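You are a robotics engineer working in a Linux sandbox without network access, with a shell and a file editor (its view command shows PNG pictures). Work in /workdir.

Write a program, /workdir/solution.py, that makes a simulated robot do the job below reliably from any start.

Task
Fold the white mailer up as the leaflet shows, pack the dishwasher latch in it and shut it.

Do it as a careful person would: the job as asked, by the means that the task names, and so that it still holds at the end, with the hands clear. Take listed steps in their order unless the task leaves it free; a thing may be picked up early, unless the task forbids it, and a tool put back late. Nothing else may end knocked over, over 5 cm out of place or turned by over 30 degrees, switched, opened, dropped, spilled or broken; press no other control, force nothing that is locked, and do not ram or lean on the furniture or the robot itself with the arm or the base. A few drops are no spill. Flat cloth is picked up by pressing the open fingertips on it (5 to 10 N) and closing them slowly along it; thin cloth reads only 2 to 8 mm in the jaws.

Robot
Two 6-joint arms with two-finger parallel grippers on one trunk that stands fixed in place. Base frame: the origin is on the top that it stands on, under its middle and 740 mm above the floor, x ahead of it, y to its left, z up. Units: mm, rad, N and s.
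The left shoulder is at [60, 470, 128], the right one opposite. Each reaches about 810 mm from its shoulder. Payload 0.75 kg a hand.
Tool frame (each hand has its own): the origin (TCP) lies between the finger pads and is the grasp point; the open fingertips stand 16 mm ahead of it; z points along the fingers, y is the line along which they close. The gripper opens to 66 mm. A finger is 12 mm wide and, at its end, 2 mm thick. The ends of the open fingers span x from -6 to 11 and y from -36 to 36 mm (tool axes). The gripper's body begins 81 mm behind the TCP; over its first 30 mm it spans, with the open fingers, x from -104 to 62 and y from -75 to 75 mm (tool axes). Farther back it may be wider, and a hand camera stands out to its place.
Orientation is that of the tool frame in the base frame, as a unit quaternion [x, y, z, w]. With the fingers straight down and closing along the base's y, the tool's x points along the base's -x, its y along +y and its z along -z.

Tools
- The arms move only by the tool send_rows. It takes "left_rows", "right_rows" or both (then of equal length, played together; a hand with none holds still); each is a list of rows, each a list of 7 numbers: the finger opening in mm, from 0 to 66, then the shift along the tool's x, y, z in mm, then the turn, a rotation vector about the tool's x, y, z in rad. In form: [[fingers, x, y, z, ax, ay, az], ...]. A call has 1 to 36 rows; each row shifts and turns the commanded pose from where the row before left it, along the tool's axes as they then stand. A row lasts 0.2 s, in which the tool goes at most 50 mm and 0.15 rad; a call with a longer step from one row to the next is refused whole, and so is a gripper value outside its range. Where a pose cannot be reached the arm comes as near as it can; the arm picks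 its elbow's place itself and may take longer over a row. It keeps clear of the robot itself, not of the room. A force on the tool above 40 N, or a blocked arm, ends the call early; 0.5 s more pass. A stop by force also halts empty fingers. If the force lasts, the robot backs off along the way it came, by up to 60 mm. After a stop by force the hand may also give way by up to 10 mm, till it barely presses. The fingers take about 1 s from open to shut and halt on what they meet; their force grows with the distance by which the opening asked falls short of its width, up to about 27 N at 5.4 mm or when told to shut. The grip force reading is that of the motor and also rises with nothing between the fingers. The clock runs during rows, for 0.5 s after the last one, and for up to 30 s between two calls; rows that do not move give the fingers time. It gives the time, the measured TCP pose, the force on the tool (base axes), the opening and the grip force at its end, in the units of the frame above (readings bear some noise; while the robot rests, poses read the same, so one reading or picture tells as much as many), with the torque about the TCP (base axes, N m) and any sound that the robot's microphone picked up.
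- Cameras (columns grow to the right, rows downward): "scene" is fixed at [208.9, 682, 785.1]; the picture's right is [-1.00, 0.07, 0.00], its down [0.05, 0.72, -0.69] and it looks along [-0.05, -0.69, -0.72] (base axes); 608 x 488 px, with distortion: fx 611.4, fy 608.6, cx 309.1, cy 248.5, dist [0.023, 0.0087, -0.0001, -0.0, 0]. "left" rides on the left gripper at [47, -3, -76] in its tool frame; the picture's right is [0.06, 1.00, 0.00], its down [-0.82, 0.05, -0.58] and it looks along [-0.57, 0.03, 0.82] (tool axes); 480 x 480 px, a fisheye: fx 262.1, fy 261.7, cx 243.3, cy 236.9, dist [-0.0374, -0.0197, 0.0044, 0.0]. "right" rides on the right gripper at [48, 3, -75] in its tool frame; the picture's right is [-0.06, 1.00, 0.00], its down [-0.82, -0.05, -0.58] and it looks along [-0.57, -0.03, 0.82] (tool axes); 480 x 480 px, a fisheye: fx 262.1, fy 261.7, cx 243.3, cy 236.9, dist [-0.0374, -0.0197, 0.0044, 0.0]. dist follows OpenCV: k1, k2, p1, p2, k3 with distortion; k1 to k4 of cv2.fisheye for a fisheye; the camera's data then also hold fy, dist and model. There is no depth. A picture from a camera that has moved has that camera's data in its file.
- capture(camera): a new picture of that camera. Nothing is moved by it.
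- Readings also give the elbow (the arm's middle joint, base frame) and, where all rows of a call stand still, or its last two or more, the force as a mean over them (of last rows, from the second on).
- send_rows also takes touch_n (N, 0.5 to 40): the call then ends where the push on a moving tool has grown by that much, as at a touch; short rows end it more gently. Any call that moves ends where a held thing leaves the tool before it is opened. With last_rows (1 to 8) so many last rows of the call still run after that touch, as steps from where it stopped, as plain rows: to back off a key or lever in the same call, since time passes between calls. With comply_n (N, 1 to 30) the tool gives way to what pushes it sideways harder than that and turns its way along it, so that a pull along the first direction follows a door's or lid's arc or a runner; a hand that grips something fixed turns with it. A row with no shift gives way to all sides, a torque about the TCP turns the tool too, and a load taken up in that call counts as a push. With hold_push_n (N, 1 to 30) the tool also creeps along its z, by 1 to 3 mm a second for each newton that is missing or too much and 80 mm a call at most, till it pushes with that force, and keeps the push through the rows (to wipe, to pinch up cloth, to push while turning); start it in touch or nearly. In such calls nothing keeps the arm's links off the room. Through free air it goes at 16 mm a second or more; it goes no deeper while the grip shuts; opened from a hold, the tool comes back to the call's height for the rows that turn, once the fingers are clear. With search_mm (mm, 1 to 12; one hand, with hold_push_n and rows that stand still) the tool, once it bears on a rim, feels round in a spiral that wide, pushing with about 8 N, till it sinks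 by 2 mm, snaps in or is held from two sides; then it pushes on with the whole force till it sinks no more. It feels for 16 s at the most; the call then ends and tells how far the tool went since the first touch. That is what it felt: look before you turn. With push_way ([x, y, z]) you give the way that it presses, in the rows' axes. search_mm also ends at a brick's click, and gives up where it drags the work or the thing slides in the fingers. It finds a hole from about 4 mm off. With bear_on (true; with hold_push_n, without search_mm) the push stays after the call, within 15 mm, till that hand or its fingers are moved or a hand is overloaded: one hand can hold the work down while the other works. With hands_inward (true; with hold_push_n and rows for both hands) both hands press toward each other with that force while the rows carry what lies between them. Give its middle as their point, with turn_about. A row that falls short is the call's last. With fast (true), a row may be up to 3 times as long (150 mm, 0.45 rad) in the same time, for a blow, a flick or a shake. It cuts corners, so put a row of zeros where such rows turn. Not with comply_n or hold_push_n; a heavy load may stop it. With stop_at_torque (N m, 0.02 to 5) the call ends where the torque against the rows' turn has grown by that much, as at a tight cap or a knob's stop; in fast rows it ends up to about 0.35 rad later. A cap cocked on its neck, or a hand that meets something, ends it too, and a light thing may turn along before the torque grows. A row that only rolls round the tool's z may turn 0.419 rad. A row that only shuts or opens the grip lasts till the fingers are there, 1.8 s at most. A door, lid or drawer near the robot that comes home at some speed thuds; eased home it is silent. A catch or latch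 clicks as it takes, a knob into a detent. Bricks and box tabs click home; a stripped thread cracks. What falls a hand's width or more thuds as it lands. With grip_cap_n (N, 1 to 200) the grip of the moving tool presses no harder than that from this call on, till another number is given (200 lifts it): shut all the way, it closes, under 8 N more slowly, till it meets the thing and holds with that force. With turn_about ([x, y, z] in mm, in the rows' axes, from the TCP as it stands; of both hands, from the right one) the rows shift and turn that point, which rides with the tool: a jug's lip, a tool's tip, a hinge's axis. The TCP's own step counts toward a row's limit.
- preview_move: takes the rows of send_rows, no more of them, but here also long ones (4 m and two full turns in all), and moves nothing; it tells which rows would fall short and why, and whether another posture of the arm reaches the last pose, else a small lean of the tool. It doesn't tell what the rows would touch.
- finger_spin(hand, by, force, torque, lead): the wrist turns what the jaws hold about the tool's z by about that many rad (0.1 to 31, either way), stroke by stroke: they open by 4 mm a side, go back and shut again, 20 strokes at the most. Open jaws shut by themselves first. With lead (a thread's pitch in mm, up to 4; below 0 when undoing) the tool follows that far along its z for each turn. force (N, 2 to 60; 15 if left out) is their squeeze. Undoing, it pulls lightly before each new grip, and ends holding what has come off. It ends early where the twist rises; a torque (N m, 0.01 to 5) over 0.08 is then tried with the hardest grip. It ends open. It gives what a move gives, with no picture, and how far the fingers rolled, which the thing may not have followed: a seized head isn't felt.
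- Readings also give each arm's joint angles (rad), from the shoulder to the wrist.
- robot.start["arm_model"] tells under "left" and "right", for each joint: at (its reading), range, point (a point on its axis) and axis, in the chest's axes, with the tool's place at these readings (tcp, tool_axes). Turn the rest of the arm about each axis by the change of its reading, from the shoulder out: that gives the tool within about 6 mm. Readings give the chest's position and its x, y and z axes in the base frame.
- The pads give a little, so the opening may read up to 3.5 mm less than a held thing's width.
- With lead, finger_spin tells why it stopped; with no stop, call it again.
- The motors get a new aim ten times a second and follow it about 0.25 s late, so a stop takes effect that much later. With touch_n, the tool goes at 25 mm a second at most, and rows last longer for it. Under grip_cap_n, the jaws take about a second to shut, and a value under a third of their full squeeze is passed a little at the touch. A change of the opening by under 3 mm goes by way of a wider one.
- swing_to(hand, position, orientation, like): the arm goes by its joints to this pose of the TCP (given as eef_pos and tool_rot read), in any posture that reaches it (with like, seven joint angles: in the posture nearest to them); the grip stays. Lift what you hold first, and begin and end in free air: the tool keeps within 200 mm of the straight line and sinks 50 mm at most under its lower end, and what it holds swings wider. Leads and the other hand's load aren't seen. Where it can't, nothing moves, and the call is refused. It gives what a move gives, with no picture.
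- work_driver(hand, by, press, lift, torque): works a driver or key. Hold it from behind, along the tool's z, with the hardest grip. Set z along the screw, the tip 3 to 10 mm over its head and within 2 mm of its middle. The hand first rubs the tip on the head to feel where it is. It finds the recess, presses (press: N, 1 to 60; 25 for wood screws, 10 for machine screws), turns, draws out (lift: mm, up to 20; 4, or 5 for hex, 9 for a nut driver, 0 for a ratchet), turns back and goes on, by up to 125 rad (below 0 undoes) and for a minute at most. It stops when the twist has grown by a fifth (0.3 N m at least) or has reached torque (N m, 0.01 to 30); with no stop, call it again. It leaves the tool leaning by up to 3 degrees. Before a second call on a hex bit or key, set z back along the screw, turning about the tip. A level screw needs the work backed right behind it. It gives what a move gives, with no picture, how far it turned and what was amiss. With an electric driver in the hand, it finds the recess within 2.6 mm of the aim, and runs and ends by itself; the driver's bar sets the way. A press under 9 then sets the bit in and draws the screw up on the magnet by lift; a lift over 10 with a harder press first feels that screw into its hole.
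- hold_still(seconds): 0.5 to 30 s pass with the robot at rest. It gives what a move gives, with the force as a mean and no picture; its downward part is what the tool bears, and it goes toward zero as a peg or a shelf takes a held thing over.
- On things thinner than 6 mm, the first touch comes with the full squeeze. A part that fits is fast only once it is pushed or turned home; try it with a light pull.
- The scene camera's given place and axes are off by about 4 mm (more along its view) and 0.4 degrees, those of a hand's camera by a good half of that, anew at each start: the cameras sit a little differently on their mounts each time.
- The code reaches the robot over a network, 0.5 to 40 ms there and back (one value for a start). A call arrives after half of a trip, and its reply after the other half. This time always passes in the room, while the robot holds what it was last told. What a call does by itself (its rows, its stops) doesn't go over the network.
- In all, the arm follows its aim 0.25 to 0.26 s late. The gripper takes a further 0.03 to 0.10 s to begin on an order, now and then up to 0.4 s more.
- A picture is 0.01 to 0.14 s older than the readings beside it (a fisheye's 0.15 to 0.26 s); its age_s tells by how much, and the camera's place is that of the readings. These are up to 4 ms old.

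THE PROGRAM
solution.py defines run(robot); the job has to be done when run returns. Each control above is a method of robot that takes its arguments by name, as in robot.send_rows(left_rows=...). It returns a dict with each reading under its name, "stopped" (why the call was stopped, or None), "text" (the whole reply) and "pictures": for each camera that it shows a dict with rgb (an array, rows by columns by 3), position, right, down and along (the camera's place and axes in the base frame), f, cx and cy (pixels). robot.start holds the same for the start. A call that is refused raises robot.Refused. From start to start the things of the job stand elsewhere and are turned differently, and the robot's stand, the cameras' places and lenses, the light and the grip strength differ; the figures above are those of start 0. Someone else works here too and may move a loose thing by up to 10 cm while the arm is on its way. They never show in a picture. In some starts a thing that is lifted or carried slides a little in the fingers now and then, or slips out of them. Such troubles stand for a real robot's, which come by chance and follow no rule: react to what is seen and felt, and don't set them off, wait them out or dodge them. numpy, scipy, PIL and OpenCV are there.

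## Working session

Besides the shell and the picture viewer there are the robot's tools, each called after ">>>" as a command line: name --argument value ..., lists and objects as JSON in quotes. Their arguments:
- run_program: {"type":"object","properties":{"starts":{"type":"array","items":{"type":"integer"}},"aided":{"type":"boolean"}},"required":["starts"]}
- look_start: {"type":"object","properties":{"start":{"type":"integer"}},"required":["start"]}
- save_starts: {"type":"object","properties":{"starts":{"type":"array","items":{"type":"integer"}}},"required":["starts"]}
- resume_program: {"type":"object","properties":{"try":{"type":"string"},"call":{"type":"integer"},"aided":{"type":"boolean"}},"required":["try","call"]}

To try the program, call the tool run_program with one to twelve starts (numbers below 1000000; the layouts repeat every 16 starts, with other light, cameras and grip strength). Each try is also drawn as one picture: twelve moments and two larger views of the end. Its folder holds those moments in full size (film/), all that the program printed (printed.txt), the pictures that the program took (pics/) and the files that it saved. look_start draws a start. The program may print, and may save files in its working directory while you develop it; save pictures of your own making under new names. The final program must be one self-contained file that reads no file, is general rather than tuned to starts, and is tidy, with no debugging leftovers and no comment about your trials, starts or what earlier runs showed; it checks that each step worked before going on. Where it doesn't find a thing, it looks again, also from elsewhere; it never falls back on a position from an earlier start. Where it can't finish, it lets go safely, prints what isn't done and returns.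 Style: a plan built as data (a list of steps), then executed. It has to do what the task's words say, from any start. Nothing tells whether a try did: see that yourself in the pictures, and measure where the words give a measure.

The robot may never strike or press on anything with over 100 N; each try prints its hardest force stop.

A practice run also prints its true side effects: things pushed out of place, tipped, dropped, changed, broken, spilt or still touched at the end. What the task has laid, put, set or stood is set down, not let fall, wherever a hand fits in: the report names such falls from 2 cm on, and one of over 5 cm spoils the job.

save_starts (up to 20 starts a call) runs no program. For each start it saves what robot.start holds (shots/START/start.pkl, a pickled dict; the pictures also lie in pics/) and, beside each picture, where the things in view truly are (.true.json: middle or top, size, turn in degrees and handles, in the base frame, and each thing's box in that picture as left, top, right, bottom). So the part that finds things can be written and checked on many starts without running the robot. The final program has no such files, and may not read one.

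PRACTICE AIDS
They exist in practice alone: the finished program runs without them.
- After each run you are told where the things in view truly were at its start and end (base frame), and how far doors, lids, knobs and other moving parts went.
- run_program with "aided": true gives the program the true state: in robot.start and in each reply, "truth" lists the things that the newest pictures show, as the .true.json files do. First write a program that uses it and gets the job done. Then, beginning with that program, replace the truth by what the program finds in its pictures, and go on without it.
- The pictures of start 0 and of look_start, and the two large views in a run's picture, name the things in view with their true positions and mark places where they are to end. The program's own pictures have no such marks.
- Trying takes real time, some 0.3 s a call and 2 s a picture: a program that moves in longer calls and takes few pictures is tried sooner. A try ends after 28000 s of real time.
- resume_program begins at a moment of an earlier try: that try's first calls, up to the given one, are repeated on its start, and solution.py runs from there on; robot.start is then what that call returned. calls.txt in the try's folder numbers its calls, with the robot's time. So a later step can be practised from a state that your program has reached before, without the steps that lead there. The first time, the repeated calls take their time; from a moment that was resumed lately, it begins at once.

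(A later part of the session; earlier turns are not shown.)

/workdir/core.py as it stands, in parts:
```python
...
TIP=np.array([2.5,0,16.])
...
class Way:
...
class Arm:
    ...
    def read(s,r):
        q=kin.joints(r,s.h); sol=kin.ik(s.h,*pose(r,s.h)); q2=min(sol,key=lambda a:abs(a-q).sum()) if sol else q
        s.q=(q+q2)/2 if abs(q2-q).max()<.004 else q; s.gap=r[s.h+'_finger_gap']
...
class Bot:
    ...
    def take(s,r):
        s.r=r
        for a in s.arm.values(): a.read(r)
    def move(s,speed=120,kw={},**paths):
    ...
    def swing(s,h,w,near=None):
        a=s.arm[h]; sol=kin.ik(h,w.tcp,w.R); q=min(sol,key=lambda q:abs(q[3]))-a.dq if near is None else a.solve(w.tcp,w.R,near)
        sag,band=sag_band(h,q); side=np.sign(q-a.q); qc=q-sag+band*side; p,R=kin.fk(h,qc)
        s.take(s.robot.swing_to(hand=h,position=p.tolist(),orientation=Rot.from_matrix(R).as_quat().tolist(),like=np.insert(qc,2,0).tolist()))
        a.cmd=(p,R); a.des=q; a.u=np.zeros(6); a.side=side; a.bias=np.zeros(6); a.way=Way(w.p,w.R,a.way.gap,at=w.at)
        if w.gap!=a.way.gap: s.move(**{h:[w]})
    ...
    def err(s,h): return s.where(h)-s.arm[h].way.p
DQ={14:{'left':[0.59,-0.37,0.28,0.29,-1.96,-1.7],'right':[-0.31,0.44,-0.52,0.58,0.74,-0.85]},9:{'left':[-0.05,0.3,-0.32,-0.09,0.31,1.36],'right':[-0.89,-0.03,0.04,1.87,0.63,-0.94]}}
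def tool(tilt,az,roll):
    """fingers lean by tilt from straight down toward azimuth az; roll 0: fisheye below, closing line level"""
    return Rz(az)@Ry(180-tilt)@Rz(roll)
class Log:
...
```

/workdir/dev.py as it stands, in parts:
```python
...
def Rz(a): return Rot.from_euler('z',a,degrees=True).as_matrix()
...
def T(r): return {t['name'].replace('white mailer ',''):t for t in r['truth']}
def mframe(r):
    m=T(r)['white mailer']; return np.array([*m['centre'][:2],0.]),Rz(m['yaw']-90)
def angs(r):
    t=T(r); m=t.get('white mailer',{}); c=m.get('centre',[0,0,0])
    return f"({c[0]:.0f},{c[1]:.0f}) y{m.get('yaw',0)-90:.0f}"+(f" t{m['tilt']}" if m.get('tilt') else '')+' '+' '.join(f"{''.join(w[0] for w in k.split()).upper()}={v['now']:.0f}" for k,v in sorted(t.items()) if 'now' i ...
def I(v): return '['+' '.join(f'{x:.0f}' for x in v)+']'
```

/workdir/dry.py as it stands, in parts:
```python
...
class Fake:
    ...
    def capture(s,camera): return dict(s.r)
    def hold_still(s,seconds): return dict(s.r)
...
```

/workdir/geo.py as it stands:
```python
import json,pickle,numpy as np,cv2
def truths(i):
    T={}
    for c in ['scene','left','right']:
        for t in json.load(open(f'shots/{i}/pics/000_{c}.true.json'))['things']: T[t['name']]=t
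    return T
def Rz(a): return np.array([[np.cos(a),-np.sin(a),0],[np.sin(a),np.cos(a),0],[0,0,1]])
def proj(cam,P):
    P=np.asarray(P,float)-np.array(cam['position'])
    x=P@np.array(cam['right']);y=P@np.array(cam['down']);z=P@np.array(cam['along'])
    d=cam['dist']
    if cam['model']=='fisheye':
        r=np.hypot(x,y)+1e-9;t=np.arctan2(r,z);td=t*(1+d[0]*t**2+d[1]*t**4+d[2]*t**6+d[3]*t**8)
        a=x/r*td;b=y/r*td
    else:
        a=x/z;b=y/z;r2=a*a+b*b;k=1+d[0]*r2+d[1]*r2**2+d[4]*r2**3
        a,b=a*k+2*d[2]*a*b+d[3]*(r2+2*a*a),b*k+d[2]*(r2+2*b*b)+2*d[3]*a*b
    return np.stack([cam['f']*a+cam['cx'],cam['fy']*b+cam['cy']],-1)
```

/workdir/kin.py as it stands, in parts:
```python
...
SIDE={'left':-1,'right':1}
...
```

```bash
cd /workdir && cat solution.py && cat dev.py && cat lg.sh && cat dry.py && cat coll.py
```

```text
import os,sys
sys.path.insert(0,'/workdir')
from core import *
def run(robot):
    b=Bot(robot); log=Log()
    for h in SIDE: b.arm[h].dq=np.radians(DQ[9][h])
    c,M=mframe(robot.start); robot.capture(camera='scene')
    def W(p,R,g=0,push=(0,0,0),at=TIP): return Way(c+M@np.array(p,float),M@R,g,M@np.array(push,float),at)
    def st(tag): log(tag,I(M.T@b.err('left')),I(M.T@b.err('right')),'F',I(M.T@b.r['right_ft_force']),angs(b.r))
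    def padat(R,d,g=66): return TIP+[0,np.sign(R[:,1]@d)*g/2,0]
    Rl,Rr=tool(15,-90,180),tool(15,90,180)
    def two(z,N=0): return dict(left=[W([0,110,z],Rl,0,[0,0,-N])],right=[W([0,-110,z],Rr,0,[0,0,-N])])
    b.swing('left',two(60)['left'][0]); b.swing('right',two(60)['right'][0]); b.move(**two(10),speed=80); b.move(**two(4,8),speed=30)
    c,M=np.array([228,-25,0.]),Rz(-4); b.move(**two(4,8),speed=40); b.move(**two(8),speed=30); b.move(**two(60)); st('free')
    if 'dry' not in b.r: c,M=mframe(b.r)
    Rh=tool(20,-90,180)
    def arc(a,r,N=0,T=0,dn=0,t=5,off=-1.5):
        R=tool(t,180,-90); a=np.radians(a); u=np.array([np.cos(a),0,np.sin(a)]); n=np.array([-np.sin(a),0,np.cos(a)])
        return W(np.array([56.5,-55,1.5])+r*u+off*n,R,66,-N*u+T*n-[0,0,dn],padat(R,[1,0,0]))
    b.swing('left',W([-30,60,40],Rh,66)); b.swing('right',arc(30,65))
    b.move(left=[W([-30,60,10],Rh,66),W([-30,60,4],Rh,66,push=[0,0,-25])],right=[arc(8,56),arc(0,55,dn=8)],speed=40); st('hold')
    def fw(): return T(b.r)['front wall']['now']
    for t,dn,N in [(5,3,10),(5,3,14),(5,3,18),(5,1,10),(5,1,14),(5,6,14),(5,6,18),(12,3,14),(20,3,14),(3.5,3,14)]:
        if 'dry' not in b.r: c,M=mframe(b.r)
        out=[]
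        for k in range(2):
            b.move(right=[arc(6,57,t=t),arc(0,55,dn=3,t=t),arc(0,50.5,3,dn=3,t=t),arc(0,50.5,N,dn=dn,t=t),arc(0,50.5,N,dn=dn,t=t)],speed=40); e=M.T@b.err('right'); a0=fw()
            b.move(right=[arc(0,50.5,N,t=t),arc(7,50.5,N,2,t=t)],speed=60); a1=fw()
            b.take(robot.hold_still(seconds=1.5)); a2=fw()
            b.move(right=[arc(2,50.5,N/2,t=t),arc(2,57,t=t)],speed=60); out.append(f"e {e[0]:.1f} {e[2]:.1f} a {a0} {a1} {a2} {fw()} |")
        log(t,dn,N,*out,angs(b.r))
        b.move(right=[arc(15,57,t=t),arc(15,44,t=t),arc(4,44,dn=6,t=t),arc(15,44,t=t),arc(15,57,t=t)],speed=60)
import numpy as np, time, pickle, cv2, os
from scipy.spatial.transform import Rotation as Rot
np.set_printoptions(precision=1,suppress=True,linewidth=200)
def Rz(a): return Rot.from_euler('z',a,degrees=True).as_matrix()
def Ry(a): return Rot.from_euler('y',a,degrees=True).as_matrix()
def Rx(a): return Rot.from_euler('x',a,degrees=True).as_matrix()
def unit(v): v=np.asarray(v,float); return v/np.linalg.norm(v)
def frame(z,x):
    z=unit(z); x=np.asarray(x,float); x=unit(x-z*(x@z)); return np.stack([x,np.cross(z,x),z],1)
def pose(r,h): return np.array(r[h+'_eef_pos']), Rot.from_quat(r[h+'_tool_rot']).as_matrix()
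class Dev:
    def __init__(s,robot):
        s.robot=robot; s.r=robot.start
        s.cmd={h:pose(s.r,h) for h in('left','right')}; s.g={h:66 for h in s.cmd}
    def rows(s,h,way,step,ang):
        p,R=s.cmd[h]; out=[]
        for p1,R1,g in way:
            p1=np.asarray(p1,float)
            rv=Rot.from_matrix(R.T@R1).as_rotvec()
            n=max(1,int(np.ceil(max(np.linalg.norm(p1-p)/step,np.linalg.norm(rv)/ang))))
            for i in range(n):
                Ri=R@Rot.from_rotvec(rv*i/n).as_matrix()
                out.append([float(g),*map(float,Ri.T@(p1-p)/n),*map(float,rv/n)])
            p,R=p1,R1
        s.cmd[h]=(p,R); s.g[h]=g
        return out
    def go(s,step=40,ang=0.14,kw={},**ways):
        rows={h:s.rows(h,w,step,ang) for h,w in ways.items()}
        n=max(map(len,rows.values()))
        for h in rows: rows[h]+=[[s.g[h],0,0,0,0,0,0]]*(n-len(rows[h]))
        for i in range(0,n,36):
            s.r=s.robot.send_rows(**{h+'_rows':v[i:i+36] for h,v in rows.items()},**kw)
            if s.r['stopped']: print('STOP',s.r['stopped'])
        return s.r
    def show(s,h,tag=''):
        p,R=pose(s.r,h); pc,Rc=s.cmd[h]
        print(tag,h,'read',p,'err',p-pc,np.degrees(Rot.from_matrix(R@Rc.T).as_rotvec()),'F',s.r[h+'_ft_force'],'gap',s.r[h+'_finger_gap'])
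def T(r): return {t['name'].replace('white mailer ',''):t for t in r['truth']}
def mframe(r):
    m=T(r)['white mailer']; return np.array([*m['centre'][:2],0.]),Rz(m['yaw']-90)
def angs(r):
    t=T(r); m=t.get('white mailer',{}); c=m.get('centre',[0,0,0])
    return f"({c[0]:.0f},{c[1]:.0f}) y{m.get('yaw',0)-90:.0f}"+(f" t{m['tilt']}" if m.get('tilt') else '')+' '+' '.join(f"{''.join(w[0] for w in k.split()).upper()}={v['now']:.0f}" for k,v in sorted(t.items()) if 'now' in v and abs(v['now'])>=1.5)
def I(v): return '['+' '.join(f'{x:.0f}' for x in v)+']'
#!/bin/bash
# print log of the newest run(s)
d=$(ls -d /workdir/runs/* | tail -${1:-1})
for x in $d; do echo == $x; cat $x/log.txt; done
"""dry.py START : runs solution.py against a fake robot (kinematics only)"""
import sys,json,pickle,runpy,os,numpy as np,kin,core,coll
from scipy.spatial.transform import Rotation as Rot
from geo import truths
class Fake:
    class Refused(Exception): pass
    def __init__(s,i):
        s.start=pickle.load(open(f'/workdir/shots/{i}/start.pkl','rb')); s.start['truth']=list(truths(i).values()); s.r=dict(s.start); s.n=0; s.t=0; s.r['dry']=s.start['dry']=True
        s.q={h:kin.joints(s.r,h) for h in kin.SIDE}; s.cmd={h:kin.fk(h,s.q[h]-core.sag_band(h,s.q[h])[0]) for h in kin.SIDE}
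        s.dq={h:np.radians(core.DQ.get(i,{}).get(h,np.zeros(6))) for h in kin.SIDE}
    def set(s,h,near=None):
        sol=kin.ik(h,*s.cmd[h])
        if not sol: print('cmd out of reach',h,s.cmd[h][0]); return
        q=min(sol,key=lambda a:abs(a-(s.q[h] if near is None else near)).sum()); q=q+core.sag_band(h,q)[0]; s.q[h]=q; p,R=kin.fk(h,q)
        s.r[h+'_eef_pos']=p.tolist(); s.r[h+'_tool_rot']=Rot.from_matrix(R).as_quat().tolist(); s.r[h+'_joint angles']=np.insert(q,2,0).tolist()
    def clear(s):
        a=[(*kin.fk(h,s.q[h]+s.dq[h]),s.r[h+'_finger_gap']) for h in kin.SIDE]; return coll.hands(*a[0],*a[1])
    def send_rows(s,**kw):
        s.n+=1; worst=(99,'')
        for i in range(max(len(kw.get(h+'_rows',[])) for h in kin.SIDE)):
          for h in kin.SIDE:
            if h+'_rows' in kw:
                r=kw[h+'_rows'][i]
                assert np.linalg.norm(r[1:4])<=50 and np.linalg.norm(r[4:])<=.15,r
                p,R=s.cmd[h]; s.cmd[h]=(p+R@r[1:4],R@Rot.from_rotvec(r[4:]).as_matrix()); s.set(h); s.r[h+'_finger_gap']=r[0]
          worst=min(worst,s.clear())
        if worst[0]<12: print('call',s.n,'hands near %.0f %s'%worst)
        return dict(s.r)
    def swing_to(s,hand,position,orientation,like=None):
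        s.n+=1; s.cmd[hand]=(np.array(position),Rot.from_quat(orientation).as_matrix()); s.set(hand,np.delete(like,2) if like else None)
        if s.clear()[0]<12: print('swing',s.n,'hands near %.0f %s'%s.clear())
        return dict(s.r)
    def capture(s,camera): return dict(s.r)
    def hold_still(s,seconds): return dict(s.r)
f=Fake(int(sys.argv[1])); run=runpy.run_path('/workdir/solution.py')['run']; os.chdir('/workdir/tmp'); run(f); print('dry ok',f.n,'calls')
"""offline clearance model of the two hands"""
import numpy as np, kin
def boxes(gap):
    B={'rail':((-35,-75,-105),(25,75,-72)),'block':((-112,-30,-140),(-35,30,-79)),'eye':((25,-20,-110),(66,20,-66)),'wrist':((-35,-35,-235),(35,35,-105))}
    for s in(1,-1):
        for k,d in enumerate(range(0,88,8)):
            w=min(6+d*.29,26); a=gap/2+d*.07; t=gap/2+2+min(d,70)*.42; y=sorted((s*a,s*t))
            B[f'finger{s}_{k}']=((2.5-w,y[0],16-d-8),(2.5+w,y[1],16-d))
    return list(B),np.array(list(B.values()),float)
def cloud(gap):
    names,B=boxes(gap); P=[];N=[]
    for n,(a,b) in zip(names,B):
        g=np.stack(np.meshgrid(*[np.linspace(a[i],b[i],max(2,int((b[i]-a[i])/10)+2)) for i in range(3)]),-1).reshape(-1,3)
        g=g[((g==a)|(g==b)).any(1)]; P.append(g); N+=[n]*len(g)
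    return np.vstack(P),np.array(N)
_C={}
def cl(gap):
    k=int(gap/3+.5)*3
    if k not in _C: _C[k]=(*cloud(k),*boxes(k))
    return _C[k]
def sdf(P,B):
    c=B.mean(1); h=(B[:,1]-B[:,0])/2; d=abs(P[:,None]-c)-h
    return np.linalg.norm(np.maximum(d,0),axis=2)+np.minimum(d.max(2),0)
def hands(pl,Rl,gl,pr,Rr,gr):
    P,N,_,_=cl(gl); _,_,names,B=cl(gr)
    Q=(P@Rl.T+pl-pr)@Rr; k=np.linalg.norm(Q-[0,0,-90],axis=1)<220
    if not k.any(): return 99,''
    d=sdf(Q[k],B); i,j=np.unravel_index(d.argmin(),d.shape); return d[i,j],f'L.{N[k][i]}-R.{names[j]}'
def table(p,R,g):
    P,N,_,_=cl(g); k=P[:,2]<-15; z=P[k]@R[2]+p[2]; return z.min(),N[k][z.argmin()]
```

>>> run_program --starts '[9]' --aided true

```text
start 9: the program ran to its end; ended at 181 s after 105 calls; force stops 0; side effects: mailer is still touched; mailer back is still touched; picture: runs/025_start9/film.png
truly, at the start (base frame, mm): white mailer middle [239.0, -42.0, 2.0], turned 101.0 degrees; dishwasher latch middle [283.0, 200.0, 12.0], turned 150.0 degrees; white mailer inside top [235.0, -43.0, 3.0], turned 101.0 degrees; white mailer left front ear middle [340.0, -138.0, 2.0], turned to -0.0 degrees (shut 90.0, open 0.0); white mailer left outer wall middle [262.0, -159.0, 2.0], turned to -0.0 degrees (shut 90.0, open 0.0); white mailer front wall middle [319.0, -26.0, 2.0], turned to 0.0 degrees (shut 90.0, open 0.0); white mailer left wall top middle [268.0, -187.0, 2.0], turned to 0.0 degrees (shut 90.0, open 0.0); white mailer left inner wall middle [273.0, -215.0, 2.0], turned to 0.0 degrees (shut 90.0, open 0.0); white mailer left back ear middle [182.0, -170.0, 2.0], turned to 0.0 degrees (shut 90.0, open 0.0); white mailer right front ear middle [295.0, 86.0, 2.0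], turned to -0.0 degrees (shut 90.0, open 0.0); white mailer back wall middle [158.0, -58.0, 2.0], turned to -0.0 degrees (shut 90.0, open 0.0); white mailer right inner wall middle [204.0, 131.0, 2.0], turned to 0.0 degrees (shut 90.0, open 0.0); white mailer right wall top middle [209.0, 103.0, 2.0], turned to 0.0 degrees (shut 90.0, open 0.0); white mailer right outer wall middle [215.0, 75.0, 2.0], turned to -0.0 degrees (shut 90.0, open 0.0); white mailer left lid wing middle [98.0, -173.0, 2.0], turned to 0.0 degrees (shut 90.0, open 0.0); white mailer lid middle [79.0, -74.0, 2.0], turned to -0.0 degrees (shut 90.0, open 0.0)
truly, at the end (base frame, mm): white mailer middle [212.0, -35.0, 2.0], turned 81.0 degrees; dishwasher latch middle [283.0, 200.0, 12.0], turned 150.0 degrees; white mailer inside top [208.0, -35.0, 3.0], turned 81.0 degrees; white mailer right outer wall middle [230.0, 82.0, 2.0], turned to 0.1 degrees (shut 90.0, open 0.0); white mailer right back ear middle [149.0, 90.0, 2.0], turned to 0.1 degrees (shut 90.0, open 0.0); white mailer front wall middle [292.0, -48.0, 2.0], turned to -0.0 degrees (shut 90.0, open 0.0); white mailer left front ear middle [274.0, -161.0, 2.0], turned to 0.0 degrees (shut 90.0, open 0.0); white mailer right wall top middle [234.0, 111.0, 2.0], turned to 0.2 degrees (shut 90.0, open 0.0); white mailer back wall middle [130.0, -23.0, 2.0], turned to 0.0 degrees (shut 90.0, open 0.0); white mailer left outer wall middle [193.0, -153.0, 2.0], turned to 0.0 degrees (shut 90.0, open 0.0); white mailer right inner wall middle [239.0, 139.0, 2.0], turned to -0.0 degrees (shut 90.0, open 0.0); white mailer right front ear middle [309.0, 65.0, 2.0], turned to 0.0 degrees (shut 90.0, open 0.0); white mailer left wall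 top middle [189.0, -182.0, 2.0], turned to 0.1 degrees (shut 90.0, open 0.0); white mailer right lid wing middle [65.0, 89.0, 2.0], turned to 0.1 degrees (shut 90.0, open 0.0); white mailer left inner wall middle [184.0, -210.0, 2.0], turned to -0.0 degrees (shut 90.0, open 0.0); white mailer lid middle [51.0, -11.0, 2.0], turned to 0.0 degrees (shut 90.0, open 0.0)
truly, parts that move: white mailer left front ear turns from 90 (shut) to 0 (open) degrees: -0 at the start, -0 to -0 on the way, 0 at the end; white mailer left outer wall turns from 90 (shut) to 0 (open) degrees: -0 at the start, -0 to -0 on the way, 0 at the end; white mailer front wall turns from 90 (shut) to 0 (open) degrees: 0 at the start, 0 to 5.4 on the way, -0 at the end; white mailer left wall top turns from 90 (shut) to 0 (open) degrees: 0 at the start, 0 to 0.2 on the way, 0.1 at the end; white mailer left inner wall turns from 90 (shut) to 0 (open) degrees: 0 at the start, 0 to 0 on the way, -0 at the end; white mailer left back ear turns from 90 (shut) to 0 (open) degrees: 0 at the start, 0 to 0 on the way, 0 at the end; white mailer right front ear turns from 90 (shut) to 0 (open) degrees: -0 at the start, -0 to -0 on the way, 0 at the end; white mailer back wall turns from 90 (shut) to 0 (open) degrees: -0 at the start, -0 to -0 on the way, 0 at the end
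```

```bash
cd /workdir && ./lg.sh; cat runs/025_start9/printed.txt | head; cat model.py; cat kin.py
```

```text
== /workdir/runs/025_start9
free [-1 1 -1] [-1 1 -0] F [0 0 -4] (230,-28) y1 
hold [-3 3 -1] [-2 -2 -0] F [-3 -4 10] (230,-28) y1 
5 3 10 e -0.5 -0.1 a 0.1 4.4 0.9 -0.0 | e -1.2 -0.5 a 0.0 4.4 4.8 1.2 | (229,-28) y0 
5 3 14 e -0.0 -0.4 a -0.0 3.1 3.7 1.2 | e -0.6 -0.2 a 1.2 3.8 4.5 1.3 | (227,-29) y-1 
5 3 18 e -0.3 0.1 a -0.0 2.2 2.7 0.2 | e -0.8 -0.1 a 0.2 1.7 2.5 0.4 | (223,-31) y-3 
5 1 10 e 0.2 -0.1 a -0.0 4.3 5.0 -0.0 | e -0.7 -0.1 a 0.0 4.3 0.9 -0.0 | (222,-31) y-3 
5 1 14 e -0.9 -0.1 a -0.0 3.6 4.3 0.8 | e -2.8 -0.3 a 0.8 3.9 4.5 1.3 | (220,-32) y-4 
5 6 14 e 2.2 -0.5 a -0.0 3.8 4.3 0.9 | e 1.9 -0.4 a 0.9 4.5 5.4 -0.0 | (218,-33) y-5 
5 6 18 e 1.3 -0.2 a -0.0 3.6 4.1 0.5 | e 1.9 -0.2 a 0.5 3.6 4.2 1.0 | (215,-34) y-7 
12 3 14 e -0.7 -0.1 a -0.0 4.3 4.7 -0.0 | e -2.3 0.1 a 0.0 4.4 0.9 -0.0 | (214,-35) y-8 
20 3 14 e -1.1 0.4 a 0.0 4.6 0.9 -0.0 | e -2.1 0.2 a 0.0 4.2 0.9 -0.0 | (212,-35) y-8 
3.5 3 14 e -1.0 -0.5 a -0.0 3.8 4.5 -0.0 | e -1.1 -0.3 a -0.0 4.2 4.8 -0.0 | (211,-35) y-9 
import numpy as np, cv2
from scipy.spatial.transform import Rotation as Rot
HALF=1.5
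def _panels():
    P={}
    def add(name,parent,at,axis,poly): P[name]=dict(parent=parent,at=np.array([*at,HALF],float),axis=np.array([*axis,0],float),poly=np.array(poly,float))
    def sym(half): return half+[(x,-y) for x,y in half[::-1]]
    add('base',None,(0,0),(0,1),sym([(56.5,90),(56.5,93.4),(-56.5,93.4),(-56.5,90)]))
    notch=[(107-10.3*np.cos(a),10.3*np.sin(a)) for a in np.radians([15,40,65,90])]
    add('front','base',(56.5,0),(0,-1),sym(notch+[(107,90),(56.5,90)]))
    add('back','base',(-56.5,0),(0,1),sym([(-56.5,90),(-107.7,90),(-107.7,82)]))
    add('lid','back',(-107.7,0),(0,1),sym([(-107.7,82),(-218,82),(-218,76.5)]))
    add('tuck','lid',(-218,0),(0,1),sym([(-218,76.5),(-245,76.5),(-253.5,73.5),(-259.5,67.5),(-262,59)]))
    for s,n in((1,'+'),(-1,'-')):
        def m(poly): return [(x,s*y) for x,y in poly][::s]
        ear=[(59.5,90),(104,90),(103,116),(88.5,141),(62.5,141),(59.5,138)]
        add('fear'+n,'front',(0,s*90),(s,0),m(ear))
        add('bear'+n,'back',(0,s*90),(s,0),m([(-x,y) for x,y in ear][::-1]))
        add('outer'+n,'base',(0,s*93.4),(s,0),m([(-57,93.4),(57,93.4),(57,144.4),(-57,144.4)]))
        add('top'+n,'outer'+n,(0,s*144.4),(s,0),m([(-54,144.4),(54,144.4),(54,151.1),(-54,151.1)]))
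        add('inner'+n,'top'+n,(0,s*151.1),(s,0),m([(-53.5,151.1),(53.5,151.1),(51,198.5),(40,198.5),(39,201.5),(20,201.5),(19,198.5),(-19,198.5),(-20,201.5),(-39,201.5),(-40,198.5),(-51,198.5)]))
        add('wing'+n,'lid',(0,s*82),(s,0),m([(-209.5,82),(-109.5,82),(-112,90),(-118,98),(-129,107.5),(-156,123),(-196,123)]))
    return P
PANELS=_panels()
SLOTS=[np.array([(a*18,b*83.5),(a*41,b*83.5),(a*41,b*87.8),(a*18,b*87.8)],float)[::-a*b] for a in(1,-1) for b in(1,-1)]
def frames(ang):
    F={}
    for n,p in PANELS.items():
        if p['parent'] is None: F[n]=(np.eye(3),np.zeros(3)); continue
        R0,t0=F[p['parent']]; R=Rot.from_rotvec(p['axis']*np.radians(ang.get(n,0))).as_matrix()
        F[n]=(R0@R,R0@(p['at']-R@p['at'])+t0)
    return F
def inside(poly,pts):
    x,y=pts[:,0,None],pts[:,1,None]; a=poly; b=np.roll(poly,-1,0)
    with np.errstate(all='ignore'):
        c=((a[:,1]>y)!=(b[:,1]>y))&(x<(b[:,0]-a[:,0])*(y-a[:,1])/(b[:,1]-a[:,1])+a[:,0])
    return c.sum(1)%2==1
def _samples(step=4):
    out=[]
    for k,(n,p) in enumerate(PANELS.items()):
        for poly in [p['poly']]+(SLOTS if n=='base' else []):
            for a,b in zip(poly,np.roll(poly,-1,0)):
                L=np.linalg.norm(b-a)
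                if L<2: continue
                t=(b-a)/L; nr=np.array([t[1],-t[0]]); m=max(1,int(L/(step if poly is p['poly'] else step/2)))
                for f in (np.arange(m)+.5)/m:
                    q=a+f*(b-a); o=(q+0.5*nr)[None]
                    if any(inside(r['poly'],o)[0] for r in PANELS.values()) and poly is p['poly']: continue
                    out.append([k,*q,*t])
    return np.array(out)
SAMPLES=_samples()
def project(cam,P):
    """P in camera axes"""
    x,y,z=P[...,0],P[...,1],P[...,2]; d=cam['dist']
    if cam['model']=='fisheye':
        r=np.hypot(x,y)+1e-9;t=np.minimum(np.arctan2(r,z),1.4);t2=t*t;k=t*(1+t2*(d[0]+t2*(d[1]+t2*(d[2]+t2*d[3]))))/r
        a,b=x*k,y*k
    else:
        z=np.maximum(z,1);a=x/z;b=y/z;r2=a*a+b*b;k=1+d[0]*r2+d[1]*r2**2+d[4]*r2**3
        a,b=a*k+2*d[2]*a*b+d[3]*(r2+2*a*a),b*k+d[2]*(r2+2*b*b)+2*d[3]*a*b
    return np.stack([cam['f']*a+cam['cx'],cam['fy']*b+cam['cy']],-1)
def campose(cam): return np.array(cam['position'],float),np.stack([cam['right'],cam['down'],cam['along']],1)
import numpy as np
from scipy.spatial.transform import Rotation as Rot
L1,L2,L3,BEND=305.9,300.0,200.0,0.1961
SIDE={'left':-1,'right':1}
LIM=np.array([[-3.05,3.05],[-1.81,1.22],[0.04,3.10],[-3.05,3.05],[-1.83,2.19],[-3.05,3.05]])
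def rz(a): c,s=np.cos(a),np.sin(a); return np.array([[c,-s,0],[s,c,0],[0,0,1.]])
def ry(a): c,s=np.cos(a),np.sin(a); return np.array([[c,0,s],[0,1,0],[-s,0,c]])
def shoulder(h): return np.array([60.,-470*SIDE[h],128])
def chain(h,q):
    s=SIDE[h]; p0=shoulder(h); R0=rz(s*q[0]); R1=R0@ry(q[1])
    pe=p0+R1@ry(BEND)@[0,0,L1]; R2=R1@ry(q[2]); pw=pe+R2[:,2]*L2
    R3=R2@rz(s*q[3]); R4=R3@ry(q[4]); R5=R4@rz(s*q[5])
    pts=np.array([p0,p0,pe,pw,pw,pw]); ax=np.array([[0,0,s],R0[:,1],R0[:,1],s*R2[:,2],R3[:,1],s*R4[:,2]])
    return pw+R5[:,2]*L3,R5,pts,ax
def fk(h,q): return chain(h,q)[:2]
def jac(h,q):
    p,R,pts,ax=chain(h,q); return np.vstack([np.cross(ax,p-pts).T,ax.T])
def ik(h,p,R):
    """all solutions (elbow up), within limits"""
    s=SIDE[h]; w=p-R[:,2]*L3-shoulder(h); d=np.linalg.norm(w)
    c=(d*d-L1*L1-L2*L2)/(2*L1*L2)
    if abs(c)>1: return []
    e=np.arccos(c); az=np.arctan2(w[1],w[0]); t=np.arctan2(np.hypot(w[0],w[1]),w[2])
    q1=t-np.arctan2(L2*np.sin(e),L1+L2*np.cos(e))-BEND; q2=e+BEND
    W=(rz(az)@ry(q1+q2)).T@R; out=[]
    b=np.arccos(np.clip(W[2,2],-1,1))
    for sg in (1,-1):
        q=np.array([s*az,q1,q2,s*np.arctan2(sg*W[1,2],sg*W[0,2]),sg*b,s*np.arctan2(sg*W[2,1],-sg*W[2,0])])
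        if np.all(q>=LIM[:,0]) and np.all(q<=LIM[:,1]): out.append(q)
    return out
def joints(r,h): q=r[h+'_joint angles']; return np.array([q[0],q[1],q[3],q[4],q[5],q[6]])
```

View /workdir/runs/025_start9/film.png

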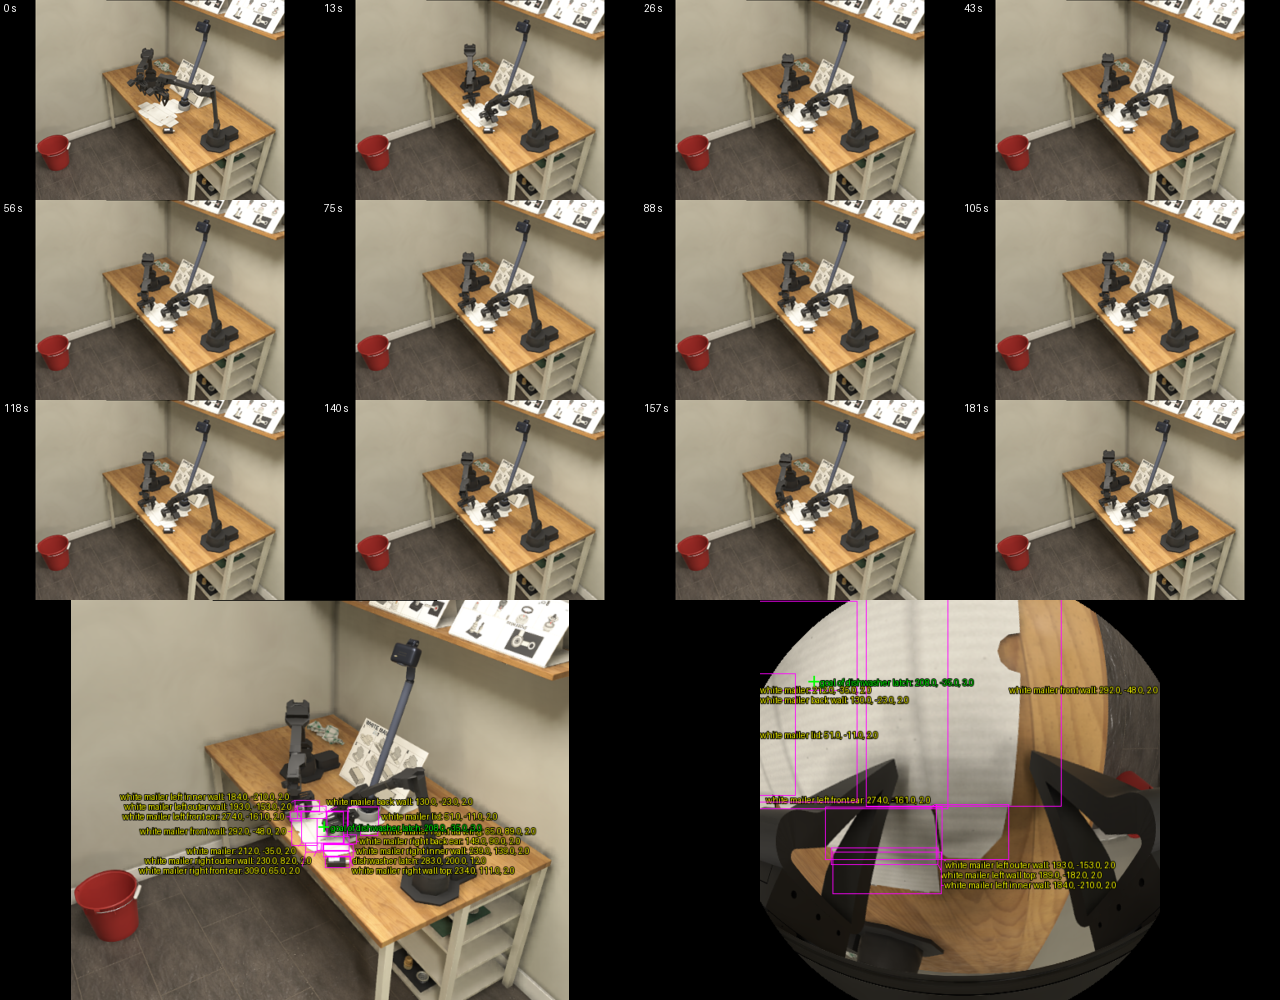

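```bash
cd /workdir && cp solution.py tmp/exp025.py && cat tmp/exp024.py && echo ------- && cat tmp/exp022.py
```

```text
import os,sys
sys.path.insert(0,'/workdir')
from core import *
def run(robot):
    b=Bot(robot); log=Log()
    for h in SIDE: b.arm[h].dq=np.radians(DQ[9][h])
    c,M=mframe(robot.start); robot.capture(camera='scene')
    def W(p,R,g=0,push=(0,0,0),at=TIP): return Way(c+M@np.array(p,float),M@R,g,M@np.array(push,float),at)
    def st(tag): log(tag,I(M.T@b.err('left')),I(M.T@b.err('right')),'F',I(M.T@b.r['right_ft_force']),angs(b.r))
    def padat(R,d,g=66): return TIP+[0,np.sign(R[:,1]@d)*g/2,0]
    Rl,Rr=tool(15,-90,180),tool(15,90,180)
    def two(z,N=0): return dict(left=[W([0,110,z],Rl,0,[0,0,-N])],right=[W([0,-110,z],Rr,0,[0,0,-N])])
    b.swing('left',two(60)['left'][0]); b.swing('right',two(60)['right'][0]); b.move(**two(10),speed=80); b.move(**two(4,8),speed=30)
    c,M=np.array([228,-25,0.]),Rz(-4); b.move(**two(4,8),speed=40); b.move(**two(8),speed=30); b.move(**two(60)); st('free')
    if 'dry' not in b.r: c,M=mframe(b.r)
    Rh=tool(20,-90,180)
    def arc(a,r,N=0,T=0,dn=0,t=5,off=-1.5):
        R=tool(t,180,-90); a=np.radians(a); u=np.array([np.cos(a),0,np.sin(a)]); n=np.array([-np.sin(a),0,np.cos(a)])
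        return W(np.array([56.5,-55,1.5])+r*u+off*n,R,66,-N*u+T*n-[0,0,dn],padat(R,[1,0,0]))
    b.swing('left',W([-30,60,40],Rh,66)); b.swing('right',arc(30,65))
    b.move(left=[W([-30,60,10],Rh,66),W([-30,60,4],Rh,66,push=[0,0,-25])],right=[arc(8,56),arc(0,55,dn=8)],speed=40); st('hold')
    b.move(right=[arc(0,50.5,dn=8),arc(0,50.5,9,dn=8)],speed=40); st('edge')
    b.move(right=[arc(10,50.5,9,3),arc(24,50.5,9,5),arc(10,50.5,6),arc(6,57)],speed=200); st('scratch')
    b.move(right=[arc(5,56,t=20),arc(0,55,dn=5,t=20),arc(0,49,6,dn=5,t=20)],speed=40); st('in')
    b.move(right=[arc(a,48,6,5,t=20) for a in (10,20,30)],speed=60); st(30)
    b.move(right=[arc(45,46,4,6,t=15),arc(60,43,4,7,t=10),arc(75,40,3,8,t=5),arc(90,40,0,8,t=0)],speed=60); st(90)
    def fold(top,T): return [arc(a,40,0,8,t=0) for a in range(90,top,15)]+[arc(top,40,0,T,t=0)]
    def rel(): b.move(right=[arc(a,40,t=0) for a in (120,100,80)]+[arc(60,42,t=0)],speed=60); st('released')
    b.move(right=fold(122,8),speed=60); st('122'); b.take(robot.hold_still(seconds=8)); st('held'); rel()
    b.move(right=fold(122,20),speed=60); st('122'); rel()
    b.move(right=fold(135,10),speed=60); st('135'); rel()
    b.move(right=fold(135,10),speed=60); st('135'); b.take(robot.hold_still(seconds=8)); st('held'); rel()
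    b.move(right=fold(138,25),speed=100); st('hard'); rel()
    b.move(right=fold(138,25),speed=100); b.take(robot.hold_still(seconds=8)); st('hard held'); rel()
    def ear(e,r=38,z=24,off=9):
        e=np.radians(e); return W([60-r*np.sin(e)+off*np.cos(e),-90-r*np.cos(e)-off*np.sin(e),z],tool(0,180,-90),0)
    b.move(right=[arc(60,70,t=0),W([100,-128,70],tool(0,180,-90),0),ear(-15)]); st('at ear'); e0=0
    for top in (90,120,140,160,175):
        b.move(right=[ear(e) for e in range(e0,top,15)]+[ear(top)],speed=60); st(top)
        e0=top//2-20; b.move(right=[ear(e) for e in range(top,e0,-15)]+[ear(e0)],speed=80); st('rel')
    robot.capture(camera='right')
-------
import os,sys
sys.path.insert(0,'/workdir')
from core import *
def run(robot):
    b=Bot(robot); log=Log()
    for h in SIDE: b.arm[h].dq=np.radians(DQ[9][h])
    c,M=mframe(robot.start); robot.capture(camera='scene')
    def W(p,R,g=0,push=(0,0,0),at=TIP): return Way(c+M@np.array(p,float),M@R,g,M@np.array(push,float),at)
    def st(tag): log(tag,I(M.T@b.err('left')),I(M.T@b.err('right')),'F',I(M.T@b.r['right_ft_force']),angs(b.r))
    def pad(R,g,sgn): return TIP+[0,sgn*np.sign(R[0,1])*g/2,0]
    Rl,Rr=tool(20,-85,180),tool(15,90,180)
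    def two(z,N=0): return dict(left=[W([0,110,z],Rl,0,[0,0,-N])],right=[W([0,-110,z],Rr,0,[0,0,-N])])
    b.swing('left',two(60)['left'][0]); b.swing('right',two(60)['right'][0]); b.move(**two(10),speed=80); b.move(**two(4,8),speed=30); st('two')
    c,M=np.array([228,-25,0.]),Rz(-4); b.move(**two(4,8),speed=40); b.move(**two(8),speed=30); b.move(**two(60)); st('free')
    if 'dry' not in b.r: c,M=mframe(b.r)
    Rh=Ry(30)@tool(0,180,90)@Rz(90); Rh=tool(30,180,180)
    Rv=tool(12,18,-90)
    def lidpt(a,lid,r):
        a1,a2=np.radians(a),np.radians(a+lid); return np.array([-56.5-51.2*np.cos(a1)-(r-51.2)*np.cos(a2),1.5+51.2*np.sin(a1)+(r-51.2)*np.sin(a2)])
    def edge(a,r=147,push=0,up=0):
        l=min(a*.6,16); x,z=lidpt(a,l,r); t=np.radians(a+l)
        return W([x,-103,z-1.2],Rv,66,[push*np.cos(t)+up*np.sin(t),0,-push*np.sin(t)+up*np.cos(t)],pad(Rv,66,-1))
    b.swing('left',W([5,10,50],Rh,66)); b.swing('right',edge(10,160))
    b.move(left=[W([5,10,12],Rh,66),W([5,10,5.5],Rh,66,push=[0,0,-25])],right=[edge(1,157),edge(0,156,up=-1)],speed=30); st('hold')
    N=9
    b.move(right=[edge(0,147,up=-1),edge(0,147,N)]+[edge(a,147,N,2) for a in(8,20,32,20)]+[edge(10,147,3),edge(10,165)],speed=220); st('flick'); robot.capture(camera='scene')
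    if 'dry' not in b.r and T(b.r)['back wall']['now']<4: return
    def peg(a,lid,y=-106,r=118):
        f=np.clip((a-10)/60,0,1); R=Ry(f*85)@tool(55+f*15,90,-90); x,z=lidpt(a,lid,r); t=np.radians(a+lid)
        return W([x-2*np.sin(t),y,z-2*np.cos(t)],R,66,at=low(tool(55,90,-90),66))
    b.swing('right',peg(25,0,-150)); b.move(right=[peg(2,0,-140),peg(2,0,-112)],speed=50); st('under')
    for a in (15,30,50,70,90,110,120,130):
        b.move(right=[peg(a,min(a*.6,18))],speed=60); st(a)
        if a in(30,110): robot.capture(camera='scene')
    b.move(right=[peg(a,0) for a in (130,110,90,70,55)],speed=80); st('rel')
```

```bash
cd /workdir && cat > solution.py <<'E'
import os,sys
sys.path.insert(0,'/workdir')
from core import *
def run(robot):
    b=Bot(robot); log=Log()
    for h in SIDE: b.arm[h].dq=np.radians(DQ[9][h])
    c,M=mframe(robot.start); robot.capture(camera='scene'); dry='dry' in b.r
    def W(p,R,g=0,push=(0,0,0),at=TIP): return Way(c+M@np.array(p,float),M@R,g,M@np.array(push,float),at)
    def st(tag): log(tag,I(M.T@b.err('left')),I(M.T@b.err('right')),angs(b.r))
    def padat(R,d,g=66): return TIP+[0,np.sign(R[:,1]@d)*g/2,0]
    Rl,Rr=tool(15,-90,180),tool(15,90,180)
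    def two(z,N=0): return dict(left=[W([0,110,z],Rl,0,[0,0,-N])],right=[W([0,-110,z],Rr,0,[0,0,-N])])
    b.swing('left',two(60)['left'][0]); b.swing('right',two(60)['right'][0]); b.move(**two(10),speed=80); b.move(**two(4,8),speed=30)
    c,M=np.array([228,-25,0.]),Rz(-4); b.move(**two(4,8),speed=40); b.move(**two(8),speed=30); b.move(**two(60)); st('free')
    if not dry: c,M=mframe(b.r)
    Rh=tool(20,-90,180)
    def arc(a,r,N=0,T=0,dn=0,t=5,off=-1.5,H=0):
        R=tool(t,180,-90); a=np.radians(a); u=np.array([np.cos(a),0,np.sin(a)]); n=np.array([-np.sin(a),0,np.cos(a)])
        return W(np.array([56.5,-45,1.5])+r*u+off*n,R,66,-N*u+T*n-[H,0,dn],padat(R,[1,0,0]))
    def fw(): return 50 if dry else T(b.r)['front wall']['now']
    def hold(): return [W([-20,55,10],Rh,66),W([-20,55,4],Rh,66,push=[0,0,-25])]
    b.swing('left',W([-20,55,40],Rh,66)); b.swing('right',arc(30,65))
    b.move(left=hold(),right=[arc(8,56),arc(0,55,dn=8)],speed=40); st('hold')
    for N in (15,15,18,18):
        b.move(right=[arc(6,57),arc(0,55,dn=3),arc(0,50.5,H=3,dn=3),arc(0,50.5,H=N,dn=3),arc(0,50.5,H=N,dn=3),arc(0,50.5,H=N),arc(7,50.5,H=N,T=2),arc(15,50.5,H=N,T=3)],speed=50); st(15)
        if not dry: c,M=mframe(b.r)
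        if fw()>8: break
    else: return
    b.move(right=[arc(25,50.5,H=N-2,T=2),arc(35,50,H=11,T=2),arc(45,49,H=9,T=2)],speed=50); st(45)
    b.move(right=[arc(30,50,H=4),arc(20,51),arc(20,60),arc(50,80)],speed=50); st('rel')
    b.move(left=[W([-20,55,10],Rh,66),W([-20,55,70],Rh,66)])
    if not dry: c,M=mframe(b.r)
    Rv=tool(0,180,-90)
    b.move(right=[W([100,-20,45],Rv,0),W([100,-20,22],Rv,0)]); b.move(right=[W([103,-20,4],Rv,0,[0,0,-4])],speed=30); st('seesaw'); robot.capture(camera='scene'); robot.capture(camera='left')
    b.move(right=[W([100,-20,22],Rv,0),W([100,-20,45],Rv,0)],speed=30); st('back')
    if not dry: c,M=mframe(b.r)
    b.move(left=hold(),right=[arc(50,80),arc(15,62,t=20)],speed=80); b.move(right=[arc(12,50,t=20)]+[arc(a,48,3,5,t=20) for a in (20,30)],speed=60); st(30)
    b.move(right=[arc(45,46,3,6,t=15),arc(60,43,3,7,t=10),arc(75,40,2,8,t=5),arc(90,40,0,8,t=0)],speed=60); st(90)
    def fold(top,T): return [arc(a,40,0,8,t=0) for a in range(60,top,15)]+[arc(top,40,0,T,t=0)]
    def rel(top):
        b.move(right=[arc(a,40,t=0) for a in range(top,top//2-15,-15)]+[arc(top//2-18,42,t=0)],speed=60); a=fw(); b.take(robot.hold_still(seconds=5)); log('  rest',a,fw())
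    rel(90)
    b.move(right=fold(90,8),speed=60); st('90'); rel(90)
    b.move(right=fold(90,8),speed=60); st('90'); b.take(robot.hold_still(seconds=20)); st('held'); rel(90)
    b.move(right=fold(120,8),speed=60); st('120'); rel(120)
    b.move(right=fold(135,8),speed=60); st('135'); rel(135)
    b.move(right=fold(135,8),speed=60); st('135'); b.take(robot.hold_still(seconds=20)); st('held'); rel(135)
    b.move(right=fold(138,22),speed=60); st('hard'); rel(138)
    b.move(right=fold(138,22),speed=60); b.take(robot.hold_still(seconds=10)); st('hard held'); rel(138)
    def ear(e,r=38,z=24,off=9):
        e=np.radians(e); return W([60-r*np.sin(e)+off*np.cos(e),-90-r*np.cos(e)-off*np.sin(e),z],tool(0,180,-90),0)
    if not dry: c,M=mframe(b.r)
    b.move(right=[arc(60,70,t=0),W([100,-128,70],tool(0,180,-90),0),ear(-15)]); st('at ear'); e0=0
    for top in (90,120,140,160,175):
        b.move(right=[ear(e) for e in range(e0,top,15)]+[ear(top)],speed=60); st(top)
        e0=top//2-20; b.move(right=[ear(e) for e in range(top,e0,-15)]+[ear(e0)],speed=80); st('rel')
    robot.capture(camera='right')
E
python3 dry.py 9
```

```text
dry ok 50 calls
```

>>> run_program --starts '[9]' --aided true

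```text
start 9: the program ran to its end; ended at 40 s after 19 calls; force stops 0; side effects: mailer is still touched; mailer back is still touched; picture: runs/026_start9/film.png
truly, at the start (base frame, mm): white mailer middle [239.0, -42.0, 2.0], turned 101.0 degrees; dishwasher latch middle [283.0, 200.0, 12.0], turned 150.0 degrees; white mailer inside top [235.0, -43.0, 3.0], turned 101.0 degrees; white mailer left front ear middle [340.0, -138.0, 2.0], turned to -0.0 degrees (shut 90.0, open 0.0); white mailer left outer wall middle [262.0, -159.0, 2.0], turned to -0.0 degrees (shut 90.0, open 0.0); white mailer front wall middle [319.0, -26.0, 2.0], turned to 0.0 degrees (shut 90.0, open 0.0); white mailer left wall top middle [268.0, -187.0, 2.0], turned to 0.0 degrees (shut 90.0, open 0.0); white mailer left inner wall middle [273.0, -215.0, 2.0], turned to 0.0 degrees (shut 90.0, open 0.0); white mailer left back ear middle [182.0, -170.0, 2.0], turned to 0.0 degrees (shut 90.0, open 0.0); white mailer right front ear middle [295.0, 86.0, 2.0], turned to -0.0 degrees (shut 90.0, open 0.0); white mailer back wall middle [158.0, -58.0, 2.0], turned to -0.0 degrees (shut 90.0, open 0.0); white mailer right inner wall middle [204.0, 131.0, 2.0], turned to 0.0 degrees (shut 90.0, open 0.0); white mailer right wall top middle [209.0, 103.0, 2.0], turned to 0.0 degrees (shut 90.0, open 0.0); white mailer right outer wall middle [215.0, 75.0, 2.0], turned to -0.0 degrees (shut 90.0, open 0.0); white mailer left lid wing middle [98.0, -173.0, 2.0], turned to 0.0 degrees (shut 90.0, open 0.0); white mailer lid middle [79.0, -74.0, 2.0], turned to -0.0 degrees (shut 90.0, open 0.0)
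truly, at the end (base frame, mm): white mailer middle [222.0, -31.0, 2.0], turned 87.0 degrees; dishwasher latch middle [283.0, 200.0, 12.0], turned 150.0 degrees; white mailer inside top [218.0, -31.0, 3.0], turned 87.0 degrees; white mailer front wall middle [304.0, -36.0, 2.0], turned to -0.0 degrees (shut 90.0, open 0.0); white mailer right outer wall middle [229.0, 88.0, 2.0], turned to 0.1 degrees (shut 90.0, open 0.0); white mailer right back ear middle [149.0, 88.0, 2.0], turned to 0.0 degrees (shut 90.0, open 0.0); white mailer left front ear middle [296.0, -150.0, 2.0], turned to 0.0 degrees (shut 90.0, open 0.0); white mailer right wall top middle [231.0, 116.0, 2.0], turned to 0.2 degrees (shut 90.0, open 0.0); white mailer back wall middle [140.0, -26.0, 2.0], turned to 0.0 degrees (shut 90.0, open 0.0); white mailer left outer wall middle [216.0, -150.0, 2.0], turned to 0.0 degrees (shut 90.0, open 0.0); white mailer right inner wall middle [233.0, 145.0, 2.0], turned to -0.0 degrees (shut 90.0, open 0.0); white mailer right front ear middle [310.0, 78.0, 2.0], turned to 0.0 degrees (shut 90.0, open 0.0); white mailer left wall top middle [214.0, -179.0, 2.0], turned to 0.3 degrees (shut 90.0, open 0.0); white mailer right lid wing middle [65.0, 79.0, 2.0], turned to 0.0 degrees (shut 90.0, open 0.0); white mailer left inner wall middle [212.0, -207.0, 2.0], turned to -0.0 degrees (shut 90.0, open 0.0); white mailer lid middle [60.0, -22.0, 2.0], turned to -0.0 degrees (shut 90.0, open 0.0)
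truly, parts that move: white mailer left front ear turns from 90 (shut) to 0 (open) degrees: -0 at the start, -0 to -0 on the way, 0 at the end; white mailer left outer wall turns from 90 (shut) to 0 (open) degrees: -0 at the start, -0 to -0 on the way, 0 at the end; white mailer front wall turns from 90 (shut) to 0 (open) degrees: 0 at the start, 0 to 0.1 on the way, -0 at the end; white mailer left wall top turns from 90 (shut) to 0 (open) degrees: 0 at the start, 0 to 0.3 on the way, 0.3 at the end; white mailer left inner wall turns from 90 (shut) to 0 (open) degrees: 0 at the start, 0 to 0 on the way, -0 at the end; white mailer left back ear turns from 90 (shut) to 0 (open) degrees: 0 at the start, 0 to 0.1 on the way, 0.1 at the end; white mailer right front ear turns from 90 (shut) to 0 (open) degrees: -0 at the start, -0 to -0 on the way, 0 at the end; white mailer back wall turns from 90 (shut) to 0 (open) degrees: -0 at the start, -0 to -0 on the way, 0 at the end
```

```bash
cd /workdir && ./lg.sh; ls runs/026*/pics
```

```text
== /workdir/runs/026_start9
free [1 1 -1] [0 1 -0] (230,-28) y1 
hold [-3 3 -0] [-1 -2 -0] (230,-28) y1 
15 [-4 3 -1] [-12 0 -2] (228,-29) y0 
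15 [-5 3 -1] [-11 1 -1] (227,-29) y-1 
15 [-6 3 -1] [-7 -2 -2] (225,-30) y-2 
15 [-6 3 -1] [-10 -3 -2] (222,-31) y-3 
000_left.json
000_left.png
000_right.json
000_right.png
000_scene.json
000_scene.png
001_scene.json
001_scene.png
```

```bash
cd /workdir && cp solution.py tmp/exp026.py && python3 - <<'E'
s=open('solution.py').read()
a=s.index("    Rh=tool(20,-90,180)"); z=s.index("    b.move(right=[arc(45,46,3,6,t=15)")
new='''    Rh=tool(15,-90,180)
    def arc(a,r,N=0,T=0,dn=0,t=5,off=-1.5,H=0):
        R=tool(t,180,-90); a=np.radians(a); u=np.array([np.cos(a),0,np.sin(a)]); n=np.array([-np.sin(a),0,np.cos(a)])
        return W(np.array([56.5,-55,1.5])+r*u+off*n,R,66,-N*u+T*n-[H,0,dn],padat(R,M@[1,0,0]))
    def side(a,r,N=0,T=0,dn=0,t=8):
        R=tool(t,-90,-90); a=np.radians(a); u=np.array([0,np.cos(a),np.sin(a)]); n=np.array([0,-np.sin(a),np.cos(a)])
        return W(np.array([0,93.4,1.5])+r*u-1.5*n,R,66,-N*u+T*n-[0,0,dn],padat(R,[0,1,0]))
    def fw(k='front wall'): return 50 if dry else T(b.r)[k]['now']
    def hold(): return [W([-20,55,10],Rh,66),W([-20,55,4],Rh,66,push=[0,0,-25])]
    Rr=tool(15,90,180)
    b.swing('left',side(20,120)); b.move(right=[W([0,30,60],Rr,66),W([0,30,10],Rr,66)],left=[side(20,120),side(3,112)])
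    b.move(right=[W([0,30,4],Rr,66,push=[0,0,-25])],left=[side(0,110,dn=5)],speed=40); st('hold')
    b.move(left=[side(0,105,3,dn=4),side(0,105,10,dn=4)],speed=40); st('edge')
    b.move(left=[side(0,105,10),side(8,105,8,1)],speed=60); st(8)
    b.move(left=[side(20,105,4,1),side(32,104,2,2),side(45,103,1,2)],speed=60); st(45)
    b.move(left=[side(30,105),side(18,106),side(18,118),side(35,130)],speed=60); st('rel'); robot.capture(camera='left')
    if fw('right outer wall')<8: return
    b.move(right=[W([0,30,10],Rr,66),W([0,0,70],Rr,66),W([80,-55,90],Rr,66)]); b.swing('right',arc(10,85,t=45))
    if not dry: c,M=mframe(b.r)
    Rv=tool(0,-90,-90)
    b.move(left=[W([0,135,90],Rv,0),W([0,135,24],Rv,0)]); b.move(left=[W([0,137,9],Rv,0,[0,0,-2])],speed=30); st('seesaw'); robot.capture(camera='scene'); robot.capture(camera='right')
    b.move(right=[arc(3,62,t=45),arc(2,42,t=45),arc(0,42,dn=3,t=45)],speed=50); st('under')
    b.move(left=[W([0,135,24],Rv,0)],speed=30); st('down'); b.move(left=[W([0,135,90],Rv,0),W([-20,55,70],Rh,66),W([-20,55,20],Rh,66)]); b.move(left=hold(),speed=30); st('hold')
    if fw()<3: return
    b.move(right=[arc(10,43,2,4,t=45),arc(20,44,2,5,t=40),arc(30,45,3,5,t=30)],speed=60); st(30)
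    if fw()<15: return
'''
open('solution.py','w').write(s[:a]+new+s[z:])
E
python3 dry.py 9
```

```text
dry ok 53 calls
```

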